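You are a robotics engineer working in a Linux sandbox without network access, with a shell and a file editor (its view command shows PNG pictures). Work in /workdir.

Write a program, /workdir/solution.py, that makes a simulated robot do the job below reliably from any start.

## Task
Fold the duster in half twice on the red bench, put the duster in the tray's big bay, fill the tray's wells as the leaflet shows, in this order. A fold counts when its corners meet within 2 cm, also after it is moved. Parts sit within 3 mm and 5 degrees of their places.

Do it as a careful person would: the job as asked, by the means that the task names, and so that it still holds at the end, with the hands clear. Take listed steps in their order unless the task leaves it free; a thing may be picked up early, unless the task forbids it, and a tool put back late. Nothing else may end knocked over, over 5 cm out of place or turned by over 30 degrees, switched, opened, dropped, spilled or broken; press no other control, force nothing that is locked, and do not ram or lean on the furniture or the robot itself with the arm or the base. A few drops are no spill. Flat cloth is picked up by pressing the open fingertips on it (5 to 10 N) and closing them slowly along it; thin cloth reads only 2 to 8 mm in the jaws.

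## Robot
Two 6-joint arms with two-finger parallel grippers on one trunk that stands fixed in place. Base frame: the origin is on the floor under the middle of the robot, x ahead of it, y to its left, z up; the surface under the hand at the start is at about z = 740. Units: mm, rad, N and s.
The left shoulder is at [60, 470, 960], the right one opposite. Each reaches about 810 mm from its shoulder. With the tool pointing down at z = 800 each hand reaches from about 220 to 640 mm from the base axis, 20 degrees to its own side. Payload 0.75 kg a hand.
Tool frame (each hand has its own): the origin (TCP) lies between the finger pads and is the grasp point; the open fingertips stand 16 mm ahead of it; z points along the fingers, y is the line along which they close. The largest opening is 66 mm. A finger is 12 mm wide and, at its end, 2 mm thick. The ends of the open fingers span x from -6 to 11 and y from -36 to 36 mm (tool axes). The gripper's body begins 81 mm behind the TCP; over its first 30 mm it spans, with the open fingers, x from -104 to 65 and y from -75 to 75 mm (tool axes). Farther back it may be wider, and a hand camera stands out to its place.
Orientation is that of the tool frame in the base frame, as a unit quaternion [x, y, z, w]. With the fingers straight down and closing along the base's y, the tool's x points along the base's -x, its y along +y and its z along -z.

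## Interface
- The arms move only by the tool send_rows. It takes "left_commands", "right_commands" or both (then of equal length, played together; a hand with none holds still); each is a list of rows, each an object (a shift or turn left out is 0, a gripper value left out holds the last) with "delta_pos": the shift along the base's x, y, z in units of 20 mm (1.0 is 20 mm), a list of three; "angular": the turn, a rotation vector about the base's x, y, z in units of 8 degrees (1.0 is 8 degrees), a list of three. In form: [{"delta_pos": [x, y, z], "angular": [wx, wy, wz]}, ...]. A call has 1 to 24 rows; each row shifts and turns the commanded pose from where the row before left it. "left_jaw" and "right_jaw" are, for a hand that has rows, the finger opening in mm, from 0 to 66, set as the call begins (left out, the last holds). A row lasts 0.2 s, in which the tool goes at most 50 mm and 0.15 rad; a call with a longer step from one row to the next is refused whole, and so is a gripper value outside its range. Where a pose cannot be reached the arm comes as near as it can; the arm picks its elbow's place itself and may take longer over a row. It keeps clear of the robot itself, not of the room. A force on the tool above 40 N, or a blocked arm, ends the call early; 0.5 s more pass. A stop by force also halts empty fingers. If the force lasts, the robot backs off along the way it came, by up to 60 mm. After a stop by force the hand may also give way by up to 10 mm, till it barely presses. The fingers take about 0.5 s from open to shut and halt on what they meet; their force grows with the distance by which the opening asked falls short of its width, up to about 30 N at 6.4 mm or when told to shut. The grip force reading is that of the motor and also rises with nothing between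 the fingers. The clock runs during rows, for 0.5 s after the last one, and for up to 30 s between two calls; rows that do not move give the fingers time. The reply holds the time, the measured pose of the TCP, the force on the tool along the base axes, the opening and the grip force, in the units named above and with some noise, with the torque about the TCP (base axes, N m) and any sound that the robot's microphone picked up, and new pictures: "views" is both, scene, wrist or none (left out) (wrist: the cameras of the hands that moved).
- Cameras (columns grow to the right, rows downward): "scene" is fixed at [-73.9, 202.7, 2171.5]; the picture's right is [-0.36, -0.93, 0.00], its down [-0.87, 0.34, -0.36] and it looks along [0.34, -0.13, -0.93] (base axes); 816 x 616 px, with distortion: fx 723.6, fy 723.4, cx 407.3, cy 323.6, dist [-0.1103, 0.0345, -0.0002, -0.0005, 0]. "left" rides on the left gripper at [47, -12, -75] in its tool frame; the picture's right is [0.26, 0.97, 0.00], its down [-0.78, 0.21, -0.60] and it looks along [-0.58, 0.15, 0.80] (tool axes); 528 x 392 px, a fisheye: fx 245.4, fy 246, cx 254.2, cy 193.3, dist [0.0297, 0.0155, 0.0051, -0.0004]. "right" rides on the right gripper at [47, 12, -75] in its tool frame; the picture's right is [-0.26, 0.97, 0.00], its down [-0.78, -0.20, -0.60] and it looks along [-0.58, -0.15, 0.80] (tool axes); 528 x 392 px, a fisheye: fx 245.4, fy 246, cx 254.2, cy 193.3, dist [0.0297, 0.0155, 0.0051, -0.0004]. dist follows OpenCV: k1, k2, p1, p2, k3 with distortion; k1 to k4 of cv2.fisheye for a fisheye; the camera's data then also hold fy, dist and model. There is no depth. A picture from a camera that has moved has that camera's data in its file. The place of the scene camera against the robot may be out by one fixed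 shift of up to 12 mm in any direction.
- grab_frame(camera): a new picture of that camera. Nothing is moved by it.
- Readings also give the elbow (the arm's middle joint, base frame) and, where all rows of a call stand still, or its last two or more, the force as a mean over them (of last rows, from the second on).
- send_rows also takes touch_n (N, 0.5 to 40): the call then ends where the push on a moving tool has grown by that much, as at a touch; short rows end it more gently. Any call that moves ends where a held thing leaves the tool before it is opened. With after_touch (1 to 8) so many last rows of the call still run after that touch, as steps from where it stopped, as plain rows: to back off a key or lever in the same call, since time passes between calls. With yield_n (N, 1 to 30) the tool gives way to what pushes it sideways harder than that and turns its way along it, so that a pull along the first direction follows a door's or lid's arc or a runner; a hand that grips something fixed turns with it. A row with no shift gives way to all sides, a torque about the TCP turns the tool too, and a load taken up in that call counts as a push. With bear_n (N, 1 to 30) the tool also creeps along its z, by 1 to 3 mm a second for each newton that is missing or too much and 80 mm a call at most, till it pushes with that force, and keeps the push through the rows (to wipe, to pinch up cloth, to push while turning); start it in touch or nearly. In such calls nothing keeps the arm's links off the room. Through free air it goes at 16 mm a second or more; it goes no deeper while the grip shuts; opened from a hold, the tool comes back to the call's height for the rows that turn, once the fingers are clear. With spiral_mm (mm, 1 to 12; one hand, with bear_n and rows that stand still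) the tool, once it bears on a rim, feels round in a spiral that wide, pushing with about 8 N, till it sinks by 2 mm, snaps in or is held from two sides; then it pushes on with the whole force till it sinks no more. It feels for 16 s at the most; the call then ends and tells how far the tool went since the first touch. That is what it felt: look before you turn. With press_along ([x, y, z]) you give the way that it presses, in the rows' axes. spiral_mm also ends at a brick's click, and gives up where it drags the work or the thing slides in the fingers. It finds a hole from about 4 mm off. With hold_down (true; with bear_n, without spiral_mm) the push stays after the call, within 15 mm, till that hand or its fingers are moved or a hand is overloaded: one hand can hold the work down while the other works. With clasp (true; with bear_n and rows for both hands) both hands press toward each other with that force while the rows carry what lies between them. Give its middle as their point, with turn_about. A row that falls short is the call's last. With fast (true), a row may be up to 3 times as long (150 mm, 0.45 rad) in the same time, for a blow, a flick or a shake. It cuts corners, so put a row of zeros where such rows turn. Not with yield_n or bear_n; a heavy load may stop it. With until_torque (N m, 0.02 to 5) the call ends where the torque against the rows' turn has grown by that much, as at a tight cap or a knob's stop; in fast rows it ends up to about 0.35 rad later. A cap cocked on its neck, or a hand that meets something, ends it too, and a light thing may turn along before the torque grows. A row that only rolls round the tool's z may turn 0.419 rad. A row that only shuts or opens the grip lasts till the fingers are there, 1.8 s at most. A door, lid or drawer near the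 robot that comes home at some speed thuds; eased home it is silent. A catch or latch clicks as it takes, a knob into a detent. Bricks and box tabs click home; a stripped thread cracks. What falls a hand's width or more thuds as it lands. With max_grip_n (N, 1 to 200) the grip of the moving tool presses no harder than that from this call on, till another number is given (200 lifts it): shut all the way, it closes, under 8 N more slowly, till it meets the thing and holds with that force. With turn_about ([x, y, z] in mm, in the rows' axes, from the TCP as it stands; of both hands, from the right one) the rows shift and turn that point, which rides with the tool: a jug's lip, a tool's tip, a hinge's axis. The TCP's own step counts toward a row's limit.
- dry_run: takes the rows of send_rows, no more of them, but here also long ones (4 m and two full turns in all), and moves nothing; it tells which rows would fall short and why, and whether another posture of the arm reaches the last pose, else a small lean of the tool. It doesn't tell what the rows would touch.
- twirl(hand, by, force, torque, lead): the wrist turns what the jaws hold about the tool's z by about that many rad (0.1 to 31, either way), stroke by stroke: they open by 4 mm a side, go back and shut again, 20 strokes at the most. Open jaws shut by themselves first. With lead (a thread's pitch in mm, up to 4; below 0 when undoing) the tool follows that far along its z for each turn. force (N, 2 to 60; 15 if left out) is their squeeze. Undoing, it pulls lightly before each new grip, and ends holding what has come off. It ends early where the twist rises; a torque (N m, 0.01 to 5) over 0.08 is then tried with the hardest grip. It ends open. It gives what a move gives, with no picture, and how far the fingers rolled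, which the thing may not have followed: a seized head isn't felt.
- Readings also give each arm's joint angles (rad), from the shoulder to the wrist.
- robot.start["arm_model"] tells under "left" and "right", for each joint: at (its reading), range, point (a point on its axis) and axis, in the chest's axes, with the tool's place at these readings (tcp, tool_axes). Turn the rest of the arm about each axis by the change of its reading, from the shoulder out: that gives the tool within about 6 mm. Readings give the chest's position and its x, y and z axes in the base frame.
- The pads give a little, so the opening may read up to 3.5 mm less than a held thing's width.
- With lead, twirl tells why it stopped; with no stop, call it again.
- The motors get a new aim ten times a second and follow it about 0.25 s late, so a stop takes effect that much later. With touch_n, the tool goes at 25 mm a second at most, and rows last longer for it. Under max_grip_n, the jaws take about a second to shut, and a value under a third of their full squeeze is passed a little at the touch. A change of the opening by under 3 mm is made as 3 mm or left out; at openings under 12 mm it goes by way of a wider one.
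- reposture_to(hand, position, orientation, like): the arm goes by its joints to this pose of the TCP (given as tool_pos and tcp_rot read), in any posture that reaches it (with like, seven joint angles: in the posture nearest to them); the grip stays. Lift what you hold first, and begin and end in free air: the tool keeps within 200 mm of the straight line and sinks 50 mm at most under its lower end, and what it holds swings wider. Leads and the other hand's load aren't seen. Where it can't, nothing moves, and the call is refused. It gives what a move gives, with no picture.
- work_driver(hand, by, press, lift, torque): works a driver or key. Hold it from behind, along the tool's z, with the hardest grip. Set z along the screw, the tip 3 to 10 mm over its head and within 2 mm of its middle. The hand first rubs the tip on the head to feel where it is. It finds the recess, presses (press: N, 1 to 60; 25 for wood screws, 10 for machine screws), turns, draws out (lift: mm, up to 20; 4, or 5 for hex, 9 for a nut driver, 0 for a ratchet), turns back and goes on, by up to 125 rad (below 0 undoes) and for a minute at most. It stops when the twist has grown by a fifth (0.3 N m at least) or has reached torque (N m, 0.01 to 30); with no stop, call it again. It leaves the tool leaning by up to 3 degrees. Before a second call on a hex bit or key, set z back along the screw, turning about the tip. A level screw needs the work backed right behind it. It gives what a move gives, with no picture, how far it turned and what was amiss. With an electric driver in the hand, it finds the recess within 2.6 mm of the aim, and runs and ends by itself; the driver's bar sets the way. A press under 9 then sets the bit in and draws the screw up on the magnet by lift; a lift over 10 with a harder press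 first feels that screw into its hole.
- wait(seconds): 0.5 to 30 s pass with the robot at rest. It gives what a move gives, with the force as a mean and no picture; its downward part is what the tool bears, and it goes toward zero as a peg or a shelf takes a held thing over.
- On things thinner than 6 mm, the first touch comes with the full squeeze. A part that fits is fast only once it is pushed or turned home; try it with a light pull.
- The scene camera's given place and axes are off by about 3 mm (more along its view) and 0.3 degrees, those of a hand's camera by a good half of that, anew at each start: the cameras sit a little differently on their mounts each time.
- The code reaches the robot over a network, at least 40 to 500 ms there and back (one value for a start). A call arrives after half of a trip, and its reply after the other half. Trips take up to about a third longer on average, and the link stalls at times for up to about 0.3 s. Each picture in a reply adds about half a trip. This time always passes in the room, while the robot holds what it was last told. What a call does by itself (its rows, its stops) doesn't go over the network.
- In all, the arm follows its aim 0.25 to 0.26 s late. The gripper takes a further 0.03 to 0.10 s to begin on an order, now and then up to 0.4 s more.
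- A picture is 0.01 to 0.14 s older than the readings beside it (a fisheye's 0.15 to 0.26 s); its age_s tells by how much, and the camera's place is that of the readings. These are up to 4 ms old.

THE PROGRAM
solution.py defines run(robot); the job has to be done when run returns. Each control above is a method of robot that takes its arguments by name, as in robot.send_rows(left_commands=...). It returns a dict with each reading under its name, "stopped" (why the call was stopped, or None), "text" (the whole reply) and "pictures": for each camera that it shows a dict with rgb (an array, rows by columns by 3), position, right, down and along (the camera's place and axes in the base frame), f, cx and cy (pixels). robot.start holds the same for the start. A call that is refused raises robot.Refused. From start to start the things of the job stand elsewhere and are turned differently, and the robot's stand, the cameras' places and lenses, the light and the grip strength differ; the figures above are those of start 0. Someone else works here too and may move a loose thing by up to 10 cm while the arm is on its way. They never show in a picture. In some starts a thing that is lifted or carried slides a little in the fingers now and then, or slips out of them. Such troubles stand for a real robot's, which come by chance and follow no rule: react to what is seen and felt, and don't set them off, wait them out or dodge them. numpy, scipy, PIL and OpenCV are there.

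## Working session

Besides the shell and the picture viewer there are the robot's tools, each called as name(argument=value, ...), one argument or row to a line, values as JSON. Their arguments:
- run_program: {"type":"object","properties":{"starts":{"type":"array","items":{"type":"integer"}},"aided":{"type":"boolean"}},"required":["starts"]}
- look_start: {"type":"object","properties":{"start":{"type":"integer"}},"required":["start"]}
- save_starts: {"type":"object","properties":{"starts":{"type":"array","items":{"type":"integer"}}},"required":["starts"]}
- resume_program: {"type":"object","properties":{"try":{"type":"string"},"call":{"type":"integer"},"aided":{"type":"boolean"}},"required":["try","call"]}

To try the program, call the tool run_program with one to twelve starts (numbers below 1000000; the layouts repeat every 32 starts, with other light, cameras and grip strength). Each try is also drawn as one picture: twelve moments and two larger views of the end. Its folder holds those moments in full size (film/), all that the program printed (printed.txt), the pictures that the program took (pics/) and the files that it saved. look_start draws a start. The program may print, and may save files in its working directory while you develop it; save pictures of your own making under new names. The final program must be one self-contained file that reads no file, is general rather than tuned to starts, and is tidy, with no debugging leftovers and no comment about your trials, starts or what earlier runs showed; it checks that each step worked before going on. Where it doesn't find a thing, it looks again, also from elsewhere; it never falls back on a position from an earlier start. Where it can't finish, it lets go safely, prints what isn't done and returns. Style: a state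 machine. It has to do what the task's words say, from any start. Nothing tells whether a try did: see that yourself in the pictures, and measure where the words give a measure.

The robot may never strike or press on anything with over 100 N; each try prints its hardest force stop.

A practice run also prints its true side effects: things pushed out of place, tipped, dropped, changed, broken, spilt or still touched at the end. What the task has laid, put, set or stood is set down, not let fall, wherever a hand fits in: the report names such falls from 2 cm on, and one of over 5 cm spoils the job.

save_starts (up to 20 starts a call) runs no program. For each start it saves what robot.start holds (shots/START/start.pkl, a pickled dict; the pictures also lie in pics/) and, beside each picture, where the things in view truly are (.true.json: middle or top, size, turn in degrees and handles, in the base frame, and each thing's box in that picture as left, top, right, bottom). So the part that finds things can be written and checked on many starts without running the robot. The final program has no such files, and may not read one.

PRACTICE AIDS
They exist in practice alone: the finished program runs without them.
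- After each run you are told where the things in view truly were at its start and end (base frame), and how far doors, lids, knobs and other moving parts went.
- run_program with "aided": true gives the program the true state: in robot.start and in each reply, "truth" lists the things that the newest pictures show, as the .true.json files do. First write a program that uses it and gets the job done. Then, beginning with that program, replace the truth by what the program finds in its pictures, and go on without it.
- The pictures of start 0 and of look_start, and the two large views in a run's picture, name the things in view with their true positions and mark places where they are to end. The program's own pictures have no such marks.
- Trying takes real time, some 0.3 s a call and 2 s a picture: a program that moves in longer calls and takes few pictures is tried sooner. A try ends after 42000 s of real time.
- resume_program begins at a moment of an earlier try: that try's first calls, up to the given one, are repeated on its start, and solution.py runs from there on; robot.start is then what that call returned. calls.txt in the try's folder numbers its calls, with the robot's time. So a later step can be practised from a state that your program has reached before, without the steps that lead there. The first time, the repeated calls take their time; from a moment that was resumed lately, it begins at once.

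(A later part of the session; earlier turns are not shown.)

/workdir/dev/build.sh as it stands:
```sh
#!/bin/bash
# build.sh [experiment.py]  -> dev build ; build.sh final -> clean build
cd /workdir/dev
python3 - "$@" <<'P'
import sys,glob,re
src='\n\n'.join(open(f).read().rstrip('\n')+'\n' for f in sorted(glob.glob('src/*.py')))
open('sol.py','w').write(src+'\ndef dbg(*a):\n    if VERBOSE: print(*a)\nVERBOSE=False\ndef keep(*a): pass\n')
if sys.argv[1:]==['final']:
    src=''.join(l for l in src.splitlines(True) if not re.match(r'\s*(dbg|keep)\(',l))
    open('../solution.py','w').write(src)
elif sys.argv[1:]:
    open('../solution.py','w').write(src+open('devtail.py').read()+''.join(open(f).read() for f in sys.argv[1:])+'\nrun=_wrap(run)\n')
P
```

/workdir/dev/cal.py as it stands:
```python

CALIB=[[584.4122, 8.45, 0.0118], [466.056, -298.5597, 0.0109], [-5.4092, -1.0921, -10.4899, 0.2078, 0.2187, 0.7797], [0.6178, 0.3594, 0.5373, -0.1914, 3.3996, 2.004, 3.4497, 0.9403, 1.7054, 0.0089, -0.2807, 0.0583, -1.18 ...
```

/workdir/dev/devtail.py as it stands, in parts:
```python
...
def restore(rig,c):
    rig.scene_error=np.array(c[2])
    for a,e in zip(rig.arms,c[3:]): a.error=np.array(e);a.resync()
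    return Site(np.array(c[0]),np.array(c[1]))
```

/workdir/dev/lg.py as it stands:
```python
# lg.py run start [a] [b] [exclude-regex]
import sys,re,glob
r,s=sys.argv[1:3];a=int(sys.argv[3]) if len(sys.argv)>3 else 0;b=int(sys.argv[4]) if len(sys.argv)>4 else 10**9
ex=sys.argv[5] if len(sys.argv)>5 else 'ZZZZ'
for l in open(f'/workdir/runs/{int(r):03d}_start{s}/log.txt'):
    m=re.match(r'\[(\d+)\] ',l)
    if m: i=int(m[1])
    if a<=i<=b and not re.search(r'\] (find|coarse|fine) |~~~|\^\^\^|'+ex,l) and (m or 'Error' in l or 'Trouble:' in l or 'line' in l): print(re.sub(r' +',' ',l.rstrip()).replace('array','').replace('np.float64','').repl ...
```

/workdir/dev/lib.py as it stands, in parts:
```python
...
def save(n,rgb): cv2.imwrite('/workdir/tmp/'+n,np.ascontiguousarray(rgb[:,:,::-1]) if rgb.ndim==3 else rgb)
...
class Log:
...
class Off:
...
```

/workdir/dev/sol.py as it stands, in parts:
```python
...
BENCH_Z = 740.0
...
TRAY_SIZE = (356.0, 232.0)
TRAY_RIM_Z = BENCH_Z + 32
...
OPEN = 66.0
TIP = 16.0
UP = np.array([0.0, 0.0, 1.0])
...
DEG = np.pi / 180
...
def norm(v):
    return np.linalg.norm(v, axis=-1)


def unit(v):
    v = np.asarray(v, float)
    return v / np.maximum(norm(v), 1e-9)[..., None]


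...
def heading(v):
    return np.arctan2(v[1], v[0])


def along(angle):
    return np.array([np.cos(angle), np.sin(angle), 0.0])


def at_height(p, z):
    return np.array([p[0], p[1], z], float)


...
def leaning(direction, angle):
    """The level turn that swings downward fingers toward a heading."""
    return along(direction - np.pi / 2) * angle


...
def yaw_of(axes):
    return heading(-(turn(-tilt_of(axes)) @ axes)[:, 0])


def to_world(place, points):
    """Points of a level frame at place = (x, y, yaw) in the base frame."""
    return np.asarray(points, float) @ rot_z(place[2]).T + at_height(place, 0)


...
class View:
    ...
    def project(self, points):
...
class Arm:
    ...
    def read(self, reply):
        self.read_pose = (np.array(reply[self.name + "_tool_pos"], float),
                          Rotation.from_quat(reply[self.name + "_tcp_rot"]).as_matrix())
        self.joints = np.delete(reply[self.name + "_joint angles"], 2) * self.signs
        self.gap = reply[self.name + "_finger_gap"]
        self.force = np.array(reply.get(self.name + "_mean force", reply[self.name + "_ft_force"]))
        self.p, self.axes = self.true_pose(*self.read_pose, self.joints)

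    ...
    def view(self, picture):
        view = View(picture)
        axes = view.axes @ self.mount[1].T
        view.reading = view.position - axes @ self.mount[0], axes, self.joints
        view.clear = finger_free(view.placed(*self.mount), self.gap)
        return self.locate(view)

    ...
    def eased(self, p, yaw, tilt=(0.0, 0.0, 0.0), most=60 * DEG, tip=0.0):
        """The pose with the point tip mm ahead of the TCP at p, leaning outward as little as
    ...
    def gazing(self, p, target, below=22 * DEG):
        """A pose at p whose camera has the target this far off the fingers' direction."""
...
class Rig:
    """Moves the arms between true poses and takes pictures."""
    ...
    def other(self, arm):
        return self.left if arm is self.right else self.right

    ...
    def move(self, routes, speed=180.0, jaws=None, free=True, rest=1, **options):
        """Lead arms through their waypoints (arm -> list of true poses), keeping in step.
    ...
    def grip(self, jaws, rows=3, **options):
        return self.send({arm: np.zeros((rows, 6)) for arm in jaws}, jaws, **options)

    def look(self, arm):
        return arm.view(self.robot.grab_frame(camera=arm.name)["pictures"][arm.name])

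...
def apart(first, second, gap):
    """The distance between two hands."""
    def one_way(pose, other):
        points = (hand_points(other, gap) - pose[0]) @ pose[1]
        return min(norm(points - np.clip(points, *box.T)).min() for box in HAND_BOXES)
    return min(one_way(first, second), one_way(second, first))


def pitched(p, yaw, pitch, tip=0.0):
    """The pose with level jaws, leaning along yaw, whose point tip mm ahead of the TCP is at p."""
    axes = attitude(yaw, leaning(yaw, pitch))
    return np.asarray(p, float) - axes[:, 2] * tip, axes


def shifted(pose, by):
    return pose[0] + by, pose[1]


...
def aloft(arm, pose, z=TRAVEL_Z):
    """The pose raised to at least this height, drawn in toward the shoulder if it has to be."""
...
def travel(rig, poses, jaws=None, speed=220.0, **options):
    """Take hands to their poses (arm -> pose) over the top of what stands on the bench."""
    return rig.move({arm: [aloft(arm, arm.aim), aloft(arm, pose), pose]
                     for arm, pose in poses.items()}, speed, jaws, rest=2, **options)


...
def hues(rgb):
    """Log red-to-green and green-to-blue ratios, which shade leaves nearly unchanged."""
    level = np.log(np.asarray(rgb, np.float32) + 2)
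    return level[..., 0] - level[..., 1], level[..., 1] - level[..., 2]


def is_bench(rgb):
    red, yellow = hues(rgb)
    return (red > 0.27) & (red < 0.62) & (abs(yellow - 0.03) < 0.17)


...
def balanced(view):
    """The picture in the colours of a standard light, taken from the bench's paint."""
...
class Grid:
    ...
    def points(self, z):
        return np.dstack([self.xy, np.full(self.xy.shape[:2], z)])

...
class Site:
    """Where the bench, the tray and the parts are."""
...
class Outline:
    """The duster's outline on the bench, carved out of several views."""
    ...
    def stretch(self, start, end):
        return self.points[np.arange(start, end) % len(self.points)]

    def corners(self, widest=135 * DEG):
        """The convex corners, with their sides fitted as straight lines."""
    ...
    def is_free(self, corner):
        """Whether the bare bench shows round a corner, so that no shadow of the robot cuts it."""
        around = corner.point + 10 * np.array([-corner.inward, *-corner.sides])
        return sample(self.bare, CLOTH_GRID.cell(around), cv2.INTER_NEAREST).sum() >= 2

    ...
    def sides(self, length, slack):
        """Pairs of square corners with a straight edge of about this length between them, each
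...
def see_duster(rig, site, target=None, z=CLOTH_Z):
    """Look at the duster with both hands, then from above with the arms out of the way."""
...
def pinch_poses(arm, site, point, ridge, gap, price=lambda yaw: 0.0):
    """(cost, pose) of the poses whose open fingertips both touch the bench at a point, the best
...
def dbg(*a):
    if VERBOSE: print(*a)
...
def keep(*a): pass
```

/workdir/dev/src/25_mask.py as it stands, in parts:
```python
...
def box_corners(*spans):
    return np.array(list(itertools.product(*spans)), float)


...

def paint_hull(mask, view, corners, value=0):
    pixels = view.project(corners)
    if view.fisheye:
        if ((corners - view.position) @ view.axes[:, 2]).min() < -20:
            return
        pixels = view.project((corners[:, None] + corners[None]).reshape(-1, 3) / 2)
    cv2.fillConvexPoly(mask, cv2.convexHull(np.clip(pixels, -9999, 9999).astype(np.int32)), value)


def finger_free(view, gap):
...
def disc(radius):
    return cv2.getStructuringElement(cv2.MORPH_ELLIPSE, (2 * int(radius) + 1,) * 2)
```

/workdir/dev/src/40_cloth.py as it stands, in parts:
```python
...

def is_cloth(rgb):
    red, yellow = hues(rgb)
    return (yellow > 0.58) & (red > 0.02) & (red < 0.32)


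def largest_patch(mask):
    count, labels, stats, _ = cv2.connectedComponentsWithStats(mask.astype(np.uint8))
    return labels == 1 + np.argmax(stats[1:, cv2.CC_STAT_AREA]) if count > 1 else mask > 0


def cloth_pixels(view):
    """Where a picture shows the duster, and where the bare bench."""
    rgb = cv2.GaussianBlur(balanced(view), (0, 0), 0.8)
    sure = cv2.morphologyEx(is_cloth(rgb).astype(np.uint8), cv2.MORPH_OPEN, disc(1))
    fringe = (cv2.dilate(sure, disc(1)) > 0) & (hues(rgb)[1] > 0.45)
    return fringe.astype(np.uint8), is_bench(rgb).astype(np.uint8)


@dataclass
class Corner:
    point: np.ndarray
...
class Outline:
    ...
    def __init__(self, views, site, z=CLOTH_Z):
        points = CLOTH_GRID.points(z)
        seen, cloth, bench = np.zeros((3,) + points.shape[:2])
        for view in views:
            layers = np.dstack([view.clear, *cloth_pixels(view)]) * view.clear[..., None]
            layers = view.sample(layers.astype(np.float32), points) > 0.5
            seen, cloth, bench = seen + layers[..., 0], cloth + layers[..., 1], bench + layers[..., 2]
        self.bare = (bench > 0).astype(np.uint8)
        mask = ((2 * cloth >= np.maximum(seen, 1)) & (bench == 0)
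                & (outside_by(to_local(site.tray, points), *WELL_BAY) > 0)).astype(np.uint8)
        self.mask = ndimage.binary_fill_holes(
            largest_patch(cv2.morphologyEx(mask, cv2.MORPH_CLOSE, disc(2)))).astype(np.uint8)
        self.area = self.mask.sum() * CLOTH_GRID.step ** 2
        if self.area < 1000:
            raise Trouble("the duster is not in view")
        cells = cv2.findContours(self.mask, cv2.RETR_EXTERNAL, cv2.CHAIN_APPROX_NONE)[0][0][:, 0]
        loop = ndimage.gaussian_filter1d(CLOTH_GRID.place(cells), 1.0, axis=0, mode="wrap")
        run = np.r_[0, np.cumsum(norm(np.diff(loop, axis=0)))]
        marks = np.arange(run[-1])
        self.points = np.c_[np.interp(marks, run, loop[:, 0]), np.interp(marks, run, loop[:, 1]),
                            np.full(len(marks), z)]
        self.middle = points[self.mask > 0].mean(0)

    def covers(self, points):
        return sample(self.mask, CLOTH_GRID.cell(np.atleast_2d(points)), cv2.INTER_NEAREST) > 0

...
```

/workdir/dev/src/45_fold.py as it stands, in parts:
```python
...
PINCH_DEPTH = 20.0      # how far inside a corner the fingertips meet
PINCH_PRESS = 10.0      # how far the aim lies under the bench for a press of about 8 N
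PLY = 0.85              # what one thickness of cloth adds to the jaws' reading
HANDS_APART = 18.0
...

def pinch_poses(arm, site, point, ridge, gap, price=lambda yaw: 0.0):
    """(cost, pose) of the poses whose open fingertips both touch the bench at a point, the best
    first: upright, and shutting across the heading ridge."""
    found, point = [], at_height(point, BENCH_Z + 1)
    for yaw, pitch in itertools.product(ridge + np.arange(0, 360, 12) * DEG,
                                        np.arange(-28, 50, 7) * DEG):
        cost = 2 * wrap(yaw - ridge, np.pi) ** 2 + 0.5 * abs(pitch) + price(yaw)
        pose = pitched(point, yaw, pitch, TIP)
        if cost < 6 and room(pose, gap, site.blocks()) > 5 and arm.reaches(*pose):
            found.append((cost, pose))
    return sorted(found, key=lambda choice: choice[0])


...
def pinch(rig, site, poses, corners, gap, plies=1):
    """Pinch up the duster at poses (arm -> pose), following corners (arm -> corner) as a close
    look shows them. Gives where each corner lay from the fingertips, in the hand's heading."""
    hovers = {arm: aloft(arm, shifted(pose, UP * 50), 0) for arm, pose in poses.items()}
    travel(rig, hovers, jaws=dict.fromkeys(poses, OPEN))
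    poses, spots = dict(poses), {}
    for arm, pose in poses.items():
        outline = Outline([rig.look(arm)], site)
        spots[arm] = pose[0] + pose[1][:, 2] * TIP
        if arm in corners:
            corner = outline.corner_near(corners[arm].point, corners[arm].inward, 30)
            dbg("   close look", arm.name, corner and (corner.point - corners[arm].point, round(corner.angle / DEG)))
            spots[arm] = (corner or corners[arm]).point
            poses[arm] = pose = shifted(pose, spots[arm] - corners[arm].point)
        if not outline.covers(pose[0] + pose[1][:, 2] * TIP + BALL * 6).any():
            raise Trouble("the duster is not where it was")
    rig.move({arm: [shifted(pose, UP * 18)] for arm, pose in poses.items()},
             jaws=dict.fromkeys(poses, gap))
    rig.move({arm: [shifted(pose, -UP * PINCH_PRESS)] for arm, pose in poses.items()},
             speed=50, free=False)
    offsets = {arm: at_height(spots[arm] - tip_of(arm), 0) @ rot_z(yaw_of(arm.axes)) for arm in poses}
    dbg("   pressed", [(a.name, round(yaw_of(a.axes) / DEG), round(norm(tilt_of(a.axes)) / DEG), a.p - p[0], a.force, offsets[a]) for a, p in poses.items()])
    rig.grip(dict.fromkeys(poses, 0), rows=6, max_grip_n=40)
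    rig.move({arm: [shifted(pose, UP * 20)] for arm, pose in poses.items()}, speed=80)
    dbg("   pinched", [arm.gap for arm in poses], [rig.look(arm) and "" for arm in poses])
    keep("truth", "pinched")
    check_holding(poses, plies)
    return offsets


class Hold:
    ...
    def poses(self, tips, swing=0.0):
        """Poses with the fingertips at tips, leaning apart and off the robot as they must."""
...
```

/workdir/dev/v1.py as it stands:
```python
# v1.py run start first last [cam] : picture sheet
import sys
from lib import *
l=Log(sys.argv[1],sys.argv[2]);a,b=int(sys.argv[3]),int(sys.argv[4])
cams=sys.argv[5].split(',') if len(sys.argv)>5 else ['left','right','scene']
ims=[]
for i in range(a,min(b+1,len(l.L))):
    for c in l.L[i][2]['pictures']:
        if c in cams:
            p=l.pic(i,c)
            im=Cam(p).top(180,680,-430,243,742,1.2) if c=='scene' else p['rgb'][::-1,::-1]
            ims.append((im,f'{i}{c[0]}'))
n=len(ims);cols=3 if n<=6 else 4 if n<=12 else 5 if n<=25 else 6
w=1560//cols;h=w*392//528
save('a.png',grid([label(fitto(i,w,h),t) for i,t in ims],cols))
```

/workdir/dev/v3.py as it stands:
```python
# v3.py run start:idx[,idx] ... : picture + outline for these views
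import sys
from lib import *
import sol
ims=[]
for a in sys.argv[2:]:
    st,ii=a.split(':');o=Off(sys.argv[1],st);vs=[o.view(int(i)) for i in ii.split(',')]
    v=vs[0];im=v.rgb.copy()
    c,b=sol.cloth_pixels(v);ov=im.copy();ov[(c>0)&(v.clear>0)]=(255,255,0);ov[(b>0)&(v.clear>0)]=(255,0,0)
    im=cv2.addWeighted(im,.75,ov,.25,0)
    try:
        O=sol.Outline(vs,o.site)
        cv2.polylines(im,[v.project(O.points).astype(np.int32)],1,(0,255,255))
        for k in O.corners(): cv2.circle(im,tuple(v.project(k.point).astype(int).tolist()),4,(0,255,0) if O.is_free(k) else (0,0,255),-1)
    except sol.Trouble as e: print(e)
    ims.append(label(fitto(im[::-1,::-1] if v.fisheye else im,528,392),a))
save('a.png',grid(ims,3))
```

View /workdir/tmp/a.png

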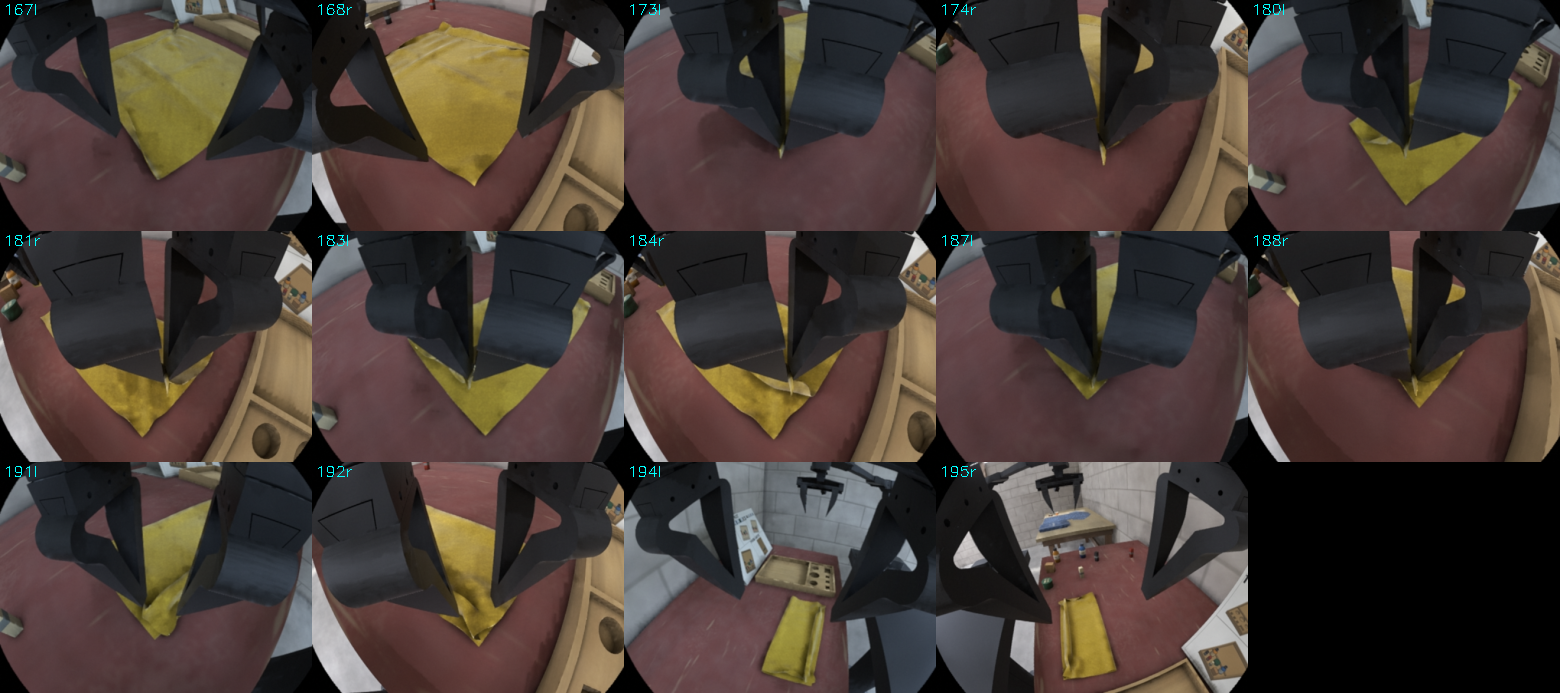

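```bash
cd /workdir/dev; cat > t3.py <<'E'
from lib import *
import sol
o=Off(14,10);O=sol.Outline([o.view(72),o.view(73)],o.site)
i=np.argmin(O.points[:,0]);print(i,len(O.points),O.stretch(i-24,i+25)[::6,:2].round())
print([(k.point[:2].round(),round(k.angle*57.3),O.is_free(k)) for k in O.corners()])
ims=[]
for st,i in (('5',107),('24',265),('24',125+1)):
    o=Off(14,st);v=o.view(i);rgb=cv2.GaussianBlur(sol.balanced(v),(0,0),.8);r,y=sol.hues(rgb)
    pal=np.array([(0,0,0),(0,0,255),(0,255,255),(0,255,0),(255,255,0),(255,128,0),(255,255,255)],np.uint8)
    ims.append(np.vstack([v.rgb[::-1,::-1],pal[np.digitize(y,[.15,.22,.3,.4,.5,.58])][::-1,::-1]]))
save('a.png',np.hstack(ims))
E
python3 t3.py
```

```text
1316 1318 [[360.  57.]
 [356.  53.]
 [352.  48.]
 [351.  42.]
 [350.  37.]
 [352.  30.]
 [354.  25.]
 [356.  19.]
 [357.  13.]]
[(array([ 504., -185.]), 65, np.False_), (array([ 585., -145.]), 93, np.True_), (array([637., 318.]), 8, np.False_), (array([517., 196.]), 90, np.True_)]
```

View /workdir/tmp/a.png

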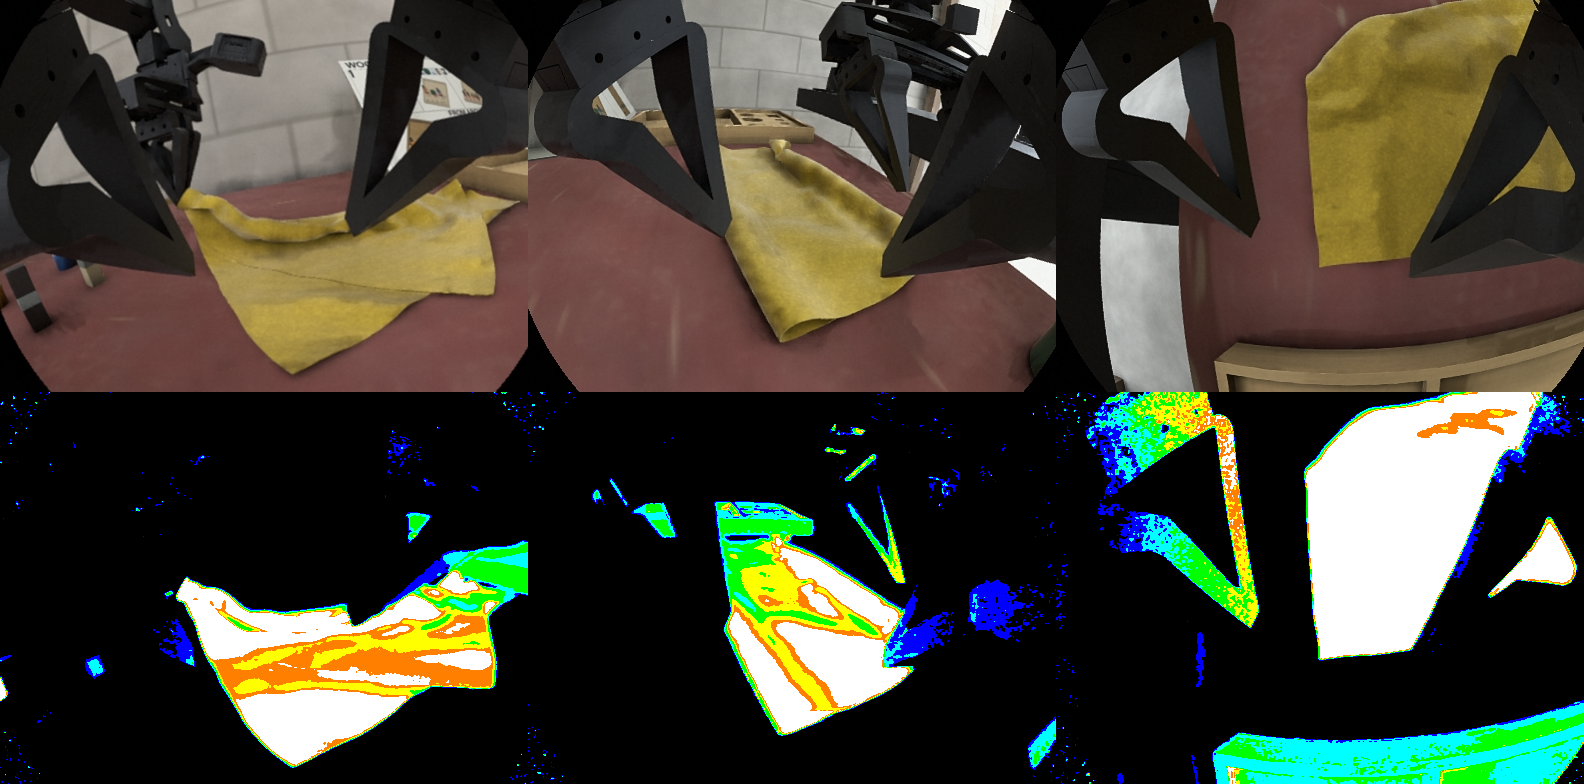

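```bash
cd /workdir/dev; cat > t4.py <<'E'
from lib import *
import sol,itertools,time
from sol import *
o=Off(14,1);g=o.rig
for a in g.arms: a.error=np.zeros(18)
for bx,by,lane in [(590,0,16),(590,0,90),(690,0,90),(690,0,16),(590,-100,-84),(690,-100,-84),(640,-50,-34)]:
    site=Site(np.array([bx,by,0.]),np.array([bx-122,by-305,0.]));x0=site.front+max(30,305-site.front)
    s=-1 if lane>0 else 1
    ye=lane+s*150
    pair=(np.array([x0,ye,742]),along(-s*np.pi/4));far=(np.array([x0+147,ye,742]),along(-s*3*np.pi/4))
    for ph in g.arms:
        oh=g.other(ph);t=time.time()
        A=pinch_poses(ph,site,pair[0]+pair[1]*22,heading(pair[1]),56);B=pinch_poses(oh,site,far[0]+far[1]*22,heading(far[1]),56)
        r=None
        for (a,p),(b,q) in sorted(itertools.product(A,B),key=lambda c:3*c[0][0]+c[1][0]):
            if apart(p,q,OPEN)>18: r=(a,b,p,q);break
        f=lambda p:(round(yaw_of(p[1])/DEG),round(np.arcsin(p[1][:,2]@along(yaw_of(p[1])))/DEG))
        print(bx,by,lane,ph.name,len(A),len(B),r and (round(r[0],2),round(r[1],2),f(r[2]),f(r[3])),'alone',A and f(A[0][1]),B and f(B[0][1]),round(time.time()-t,1))
E
python3 t4.py
```

```text
590 0 16 left 30 191 (np.float64(1.16), np.float64(0.6), (-99, 42), (111, 28)) alone (-111, 28) (135, 0) 0.6
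590 0 16 right 179 6 (np.float64(1.03), np.float64(1.16), (81, 28), (-81, 42)) alone (45, 0) (-45, 42) 0.5
590 0 90 left 128 189 (np.float64(0.0), np.float64(0.45), (-135, 0), (123, 42)) alone (45, 0) (135, 0) 0.5
590 0 90 right 209 53 (np.float64(0.24), np.float64(1.71), (45, 28), (-93, 35)) alone (45, 0) (135, -14) 0.9
690 0 90 left 96 84 (np.float64(0.45), np.float64(1.16), (-123, 42), (99, 42)) alone (57, -21) (-21, 21) 0.5
690 0 90 right 239 17 (np.float64(0.24), np.float64(1.1), (-135, -28), (-81, 35)) alone (45, 0) (-45, 28) 0.6
690 0 16 left 20 153 (np.float64(1.16), np.float64(0.6), (-99, 42), (111, 28)) alone (-99, 42) (135, 0) 0.4
690 0 16 right 236 0 None alone (45, 0) [] 0.4
590 -100 -84 left 215 44 (np.float64(0.27), np.float64(2.56), (-57, 21), (105, 42)) alone (-45, 0) (-135, -21) 0.9
590 -100 -84 right 123 207 (np.float64(0.0), np.float64(0.45), (135, 0), (-123, 42)) alone (-45, 0) (-135, 0) 0.5
690 -100 -84 left 247 14 (np.float64(0.39), np.float64(0.66), (-33, 35), (69, 35)) alone (-45, 0) (45, 28) 0.6
690 -100 -84 right 87 100 (np.float64(0.45), np.float64(0.72), (123, 42), (-111, 42)) alone (123, 21) (-159, -21) 0.5
640 -50 -34 left 251 8 (np.float64(1.1), np.float64(0.72), (-9, 35), (69, 42)) alone (-45, 0) (45, 35) 0.6
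640 -50 -34 right 47 239 (np.float64(0.53), np.float64(0.37), (-69, -21), (-135, 42)) alone (-69, -21) (-135, 0) 0.5
```

```bash
cd /workdir/dev; python3 - <<'E'
import re
p='src/40_cloth.py';s=open(p).read()
a=s.index('def is_cloth');b=s.index('def largest_patch')
s=s[:a]+s[b:]
a=s.index('def cloth_pixels');b=s.index('@dataclass\nclass Corner')
s=s[:a]+'''def cloth_pixels(view, site):
    """Where a picture shows the duster, and where the bare bench.

    Its sheen is as pale as the tray's wood, so pale pixels count only off the tray.
    """
    rgb = cv2.GaussianBlur(balanced(view), (0, 0), 0.8)
    red, yellow = hues(rgb)
    tint = (red > 0.02) & (red < 0.32) & (rgb[..., 0] > 32)
    sure = cv2.morphologyEx(np.uint8(tint & (yellow > 0.58)), cv2.MORPH_OPEN, disc(1))
    pale = np.uint8(tint & (yellow > 0.26) & (rgb[..., 0] > 90))
    paint_hull(pale, view, to_world(site.tray, box_corners(
        *((-side / 2 - 4, side / 2 + 4) for side in TRAY_SIZE), (BENCH_Z, TRAY_RIM_Z + 3))))
    cloth = (cv2.dilate(sure, disc(1)) > 0) & (yellow > 0.45) | (cv2.erode(pale, disc(1)) > 0)
    return np.uint8(cloth), np.uint8(is_bench(rgb) & ~cloth)


'''+s[b:]
s=s.replace('*cloth_pixels(view)]','*cloth_pixels(view, site)]')
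open(p,'w').write(s)
p='src/25_mask.py';s=open(p).read()
s=s.replace('''    pixels = view.project(corners)
    if view.fisheye:
        if ((corners - view.position) @ view.axes[:, 2]).min() < -20:
            return
        pixels = view.project((corners[:, None] + corners[None]).reshape(-1, 3) / 2)
    cv2.fillConvexPoly(mask, cv2.convexHull(np.clip(pixels, -9999, 9999).astype(np.int32)), value)
''','''    if view.fisheye:
        corners = np.linspace(corners[:, None], corners[None], 5).reshape(-1, 3)
        corners = corners[(corners - view.position) @ view.axes[:, 2] > -20]
    if len(corners):
        pixels = np.clip(view.project(corners), -9999, 9999).astype(np.int32)
        cv2.fillConvexPoly(mask, cv2.convexHull(pixels), 0)
''').replace('def paint_hull(mask, view, corners, value=0):','def blot_out(mask, view, corners):\n    """Clear the pixels of a mask that a convex body with these corners covers."""')
open(p,'w').write(s)
E
sed -i 's/paint_hull/blot_out/g' src/*.py; grep -n "arm_free\|blot_out" src/*.py; sed -i 's/cloth_pixels(v)/cloth_pixels(v,o.site)/' v3.py; ./build.sh; python3 v3.py 14 5:107 24:265 24:126 1:194 1:195 24:260
```

```text
src/20_arm.py:250:        view.clear = arm_free(view, {arm: arm.joints for arm in self.arms})
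src/25_mask.py:23:def blot_out(mask, view, corners):
src/25_mask.py:39:        blot_out(mask, view, (piece + [0, gap / 2, 0]) * [1, side, 1])
src/25_mask.py:44:def arm_free(view, postures):
src/25_mask.py:51:            blot_out(mask, view, np.r_[a + BALL * radius, b + BALL * radius])
src/25_mask.py:53:            blot_out(mask, view, tcp + piece @ axes.T)
src/40_cloth.py:23:    blot_out(pale, view, to_world(site.tray, box_corners(
```

View /workdir/tmp/a.png

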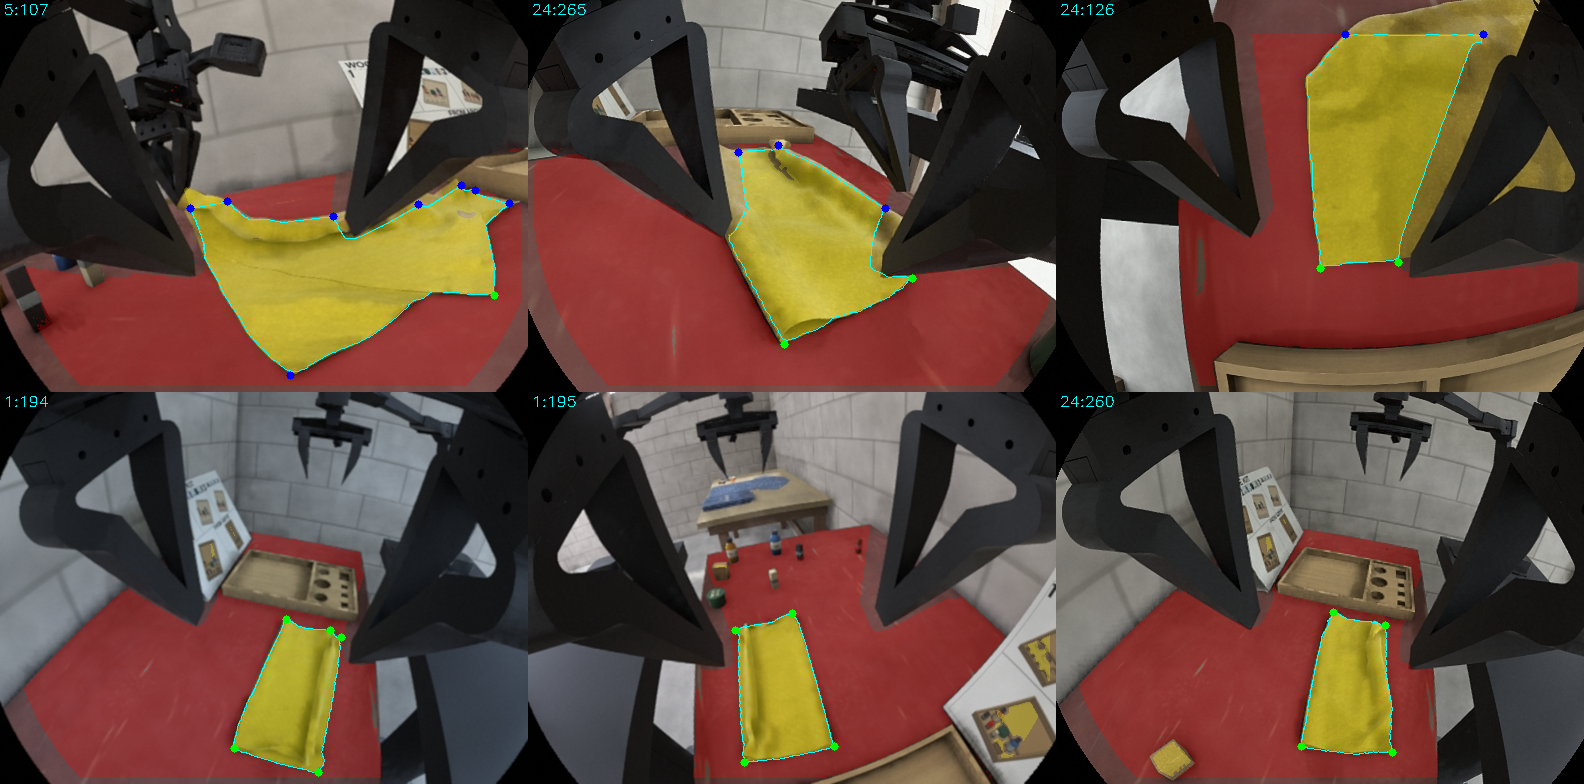

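```bash
cd /workdir/dev; python3 - <<'E'
p='src/45_fold.py';s=open(p).read()
s=s.replace("PINCH_PRESS = 10.0      # how far the aim lies under the bench for a press of about 8 N\n","")
s=s.replace('''def pinch_poses(''','''def pressing(arm, pose):
    """The aim under a pose on the bench that gives a press of about 8 N: an arm that reaches
    far is softer."""
    return shifted(pose, -UP * 10 * (norm((pose[0] - arm.shoulder)[:2]) / 600) ** 2)


def pinch_poses(''',1)
s=s.replace("hovers = {arm: aloft(arm, shifted(pose, UP * 50), 0) for arm, pose in poses.items()}","""hovers = {arm: aloft(arm, shifted(pose, UP * 12 - pose[1][:, 2] * 38), 0)
              for arm, pose in poses.items()}""")
s=s.replace("""    rig.move({arm: [shifted(pose, -UP * PINCH_PRESS)] for arm, pose in poses.items()},
             speed=50, free=False)""","""    rig.move({arm: [pressing(arm, pose)] for arm, pose in poses.items()}, speed=50, free=False)""")
open(p,'w').write(s)
E
cat > mkcal.py <<'E'
# mkcal.py run start ... : calibrations keyed by the scene camera's place
import sys
from lib import *
out={}
for st in sys.argv[2:]:
    l=Log(sys.argv[1],st)
    c=[s for s in l.S if s[2]=='calib'][-1][3:]
    out[round(l.L[0][2]['pictures']['scene']['position'][0])]=[np.round(x,4).tolist() for x in c]
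open('cal.py','w').write('\nCALIBS='+repr(out)+'''
def resume(robot):
    g=Rig(robot);return g,restore(g,CALIBS[round(robot.start['pictures']['scene']['position'][0])])
''')
E
python3 mkcal.py 14 1 24 5 10 21 26
cat > exp8.py <<'E'

GAP=40
def run(robot):
    g,site=resume(robot);L,R=g.arms
    o=see_duster(g,site)
    S=o.sides(150,30);S.sort(key=lambda s:s[1].point[1])
    (_,a,b),(_,c,d)=S[0],S[-1]
    src=(c.point+d.point)/2;dst=(a.point+b.point)/2
    u=np.cross(unit(c.point-d.point),UP);v=-np.cross(unit(a.point-b.point),UP)
    dbg(src,dst,u,v)
    yaw=heading(u)+np.pi/2;yaw2=heading(v)+np.pi/2
    travel(g,{R:R.gazing((300,-260,870),(400,0,770),below=10*DEG)})
    pinch(g,site,{L:pitched(at_height(src+u*(GAP/2-1),741),yaw,0,TIP)},{},GAP,1)
    def at(s,h,lean): return L.eased(at_height(src+(dst-src)*s,740+h),yaw+(yaw2-yaw)*s,leaning(heading(v),lean*DEG),tip=TIP)
    for r in ([at(.15,60,0),at(.4,110,15)],[at(.7,85,30)],[at(.85,40,35)],[at(1-GAP/300,8,35)]):
        g.move({L:r},speed=80);g.look(R);keep('truth',str(L.gap))
    g.grip({L:20},rows=4);g.look(R);keep('truth','open')
    g.move({L:[shifted(L.aim,v*50+UP*2),shifted(L.aim,UP*80)]},speed=40);g.look(R);g.look(L);keep('truth','swept')
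    see_duster(g,site)
E
./build.sh cal.py exp8.py
```

```text
(no output)
```

resume_program(
  try="014_start1",
  call=197,
  aided=true,
)

```text
start 1: the program ran to its end; ended at 439 s after 33 calls; force stops 0; side effects: none; picture: runs/015_start1/film.png
truly, at the start (base frame, mm): duster middle [446.0, 19.0, 756.0], its own corners [[381.0, 109.0, 741.0], [427.0, 23.0, 740.0], [535.0, -111.0, 741.0], [404.0, 47.0, 755.0]], 25% lying open; red bench top [590.0, 0.0, 740.0], turned -90.0 degrees; tray's big bay top [531.0, -305.0, 748.0], turned -90.0 degrees; oil bottle middle [349.0, 535.0, 785.0], turned -66.0 degrees; beeswax tin middle [296.0, 302.0, 758.0], turned 84.0 degrees; soap bottle middle [503.0, 524.0, 785.0], turned -138.0 degrees; black filler stick middle [569.0, 447.0, 768.0], turned 129.0 degrees; red filler stick middle [766.0, 416.0, 768.0], turned 10.0 degrees; cream filler stick middle [461.0, 318.0, 768.0], turned -81.0 degrees; cork rubber middle [309.0, 435.0, 765.0], turned -19.0 degrees; wooden kit tray middle [468.0, -305.0, 756.0], turned -90.0 degrees
truly, at the end (base frame, mm): duster middle [396.0, -61.0, 746.0], its own corners [[328.0, -121.0, 741.0], [332.0, -136.0, 775.0], [300.0, -121.0, 741.0], [332.0, -116.0, 742.0]], 25% lying open; red bench top [590.0, 0.0, 740.0], turned -90.0 degrees; tray's big bay top [531.0, -305.0, 748.0], turned -90.0 degrees; oil bottle middle [349.0, 535.0, 785.0], turned -66.0 degrees; beeswax tin middle [296.0, 302.0, 758.0], turned 84.0 degrees; soap bottle middle [503.0, 524.0, 785.0], turned -138.0 degrees; black filler stick middle [569.0, 447.0, 768.0], turned 129.0 degrees; red filler stick middle [766.0, 416.0, 768.0], turned 10.0 degrees; cream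 filler stick middle [461.0, 318.0, 768.0], turned -81.0 degrees; cork rubber middle [309.0, 435.0, 765.0], turned -19.0 degrees; wooden kit tray middle [468.0, -305.0, 756.0], turned -90.0 degrees
```

```bash
cd /workdir/dev; python3 lg.py 15 1; python3 v1.py 15 1 6 40
```

```text
[5] see 0.51 [149.6 321.1] [(321,-120,94),(463,-131,88),(474,188,98),(333,188,76)]
[5] TRUTH [[325,-125,741],[345,187,741],[338,177,746],[330,-123,742]] 0.47 [ 5. 13.]
[5] [404. 188.3 742. ] [ 392.7 -125.8 742. ] [ 0. -1. 0.] [-0.1 -1. 0. ]
[10] pressed [('left',1,0,([ 1.2,-2.1,-1.1]),([-5.8,5.6,9.3]),([-1.2,2.2,0. ]))]
[13] pinched [2.6] ['']
[13] TRUTH pinched [[329,-111,741],[360,197,753],[349,195,751],[333,-106,742]] 0.43 [ 6. 11.]
[15] TRUTH 2.6 [[329,-111,741],[382,107,846],[352,108,838],[333,-105,742]] 0.30 [ 7. 31.]
[17] TRUTH 2.6 [[329,-111,741],[388,6,825],[345,15,825],[333,-105,742]] 0.24 [ 7. 44.]
[19] TRUTH 2.6 [[329,-111,741],[373,-38,768],[338,-31,776],[332,-105,742]] 0.23 [ 7. 37.]
[21] TRUTH 2.6 [[329,-112,741],[366,-45,766],[332,-48,779],[333,-106,741]] 0.23 [ 7. 37. 69.]
[23] TRUTH open [[329,-111,741],[362,-41,765],[330,-47,779],[333,-106,742]] 0.23 [ 6. 35. 70.]
[26] TRUTH swept [[328,-121,741],[332,-136,775],[300,-121,741],[332,-116,742]] 0.25 [37. 28. 6. 49. 39. 32.]
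[31] see 0.28 [170. 171.8] [(294,-116,70),(443,-150,100),(470,-118,134),(474,17,96),(329,19,103)]
[31] TRUTH [[328,-121,741],[332,-136,775],[300,-121,741],[332,-116,742]] 0.25 [37. 28. 6. 49. 39. 32.]
```

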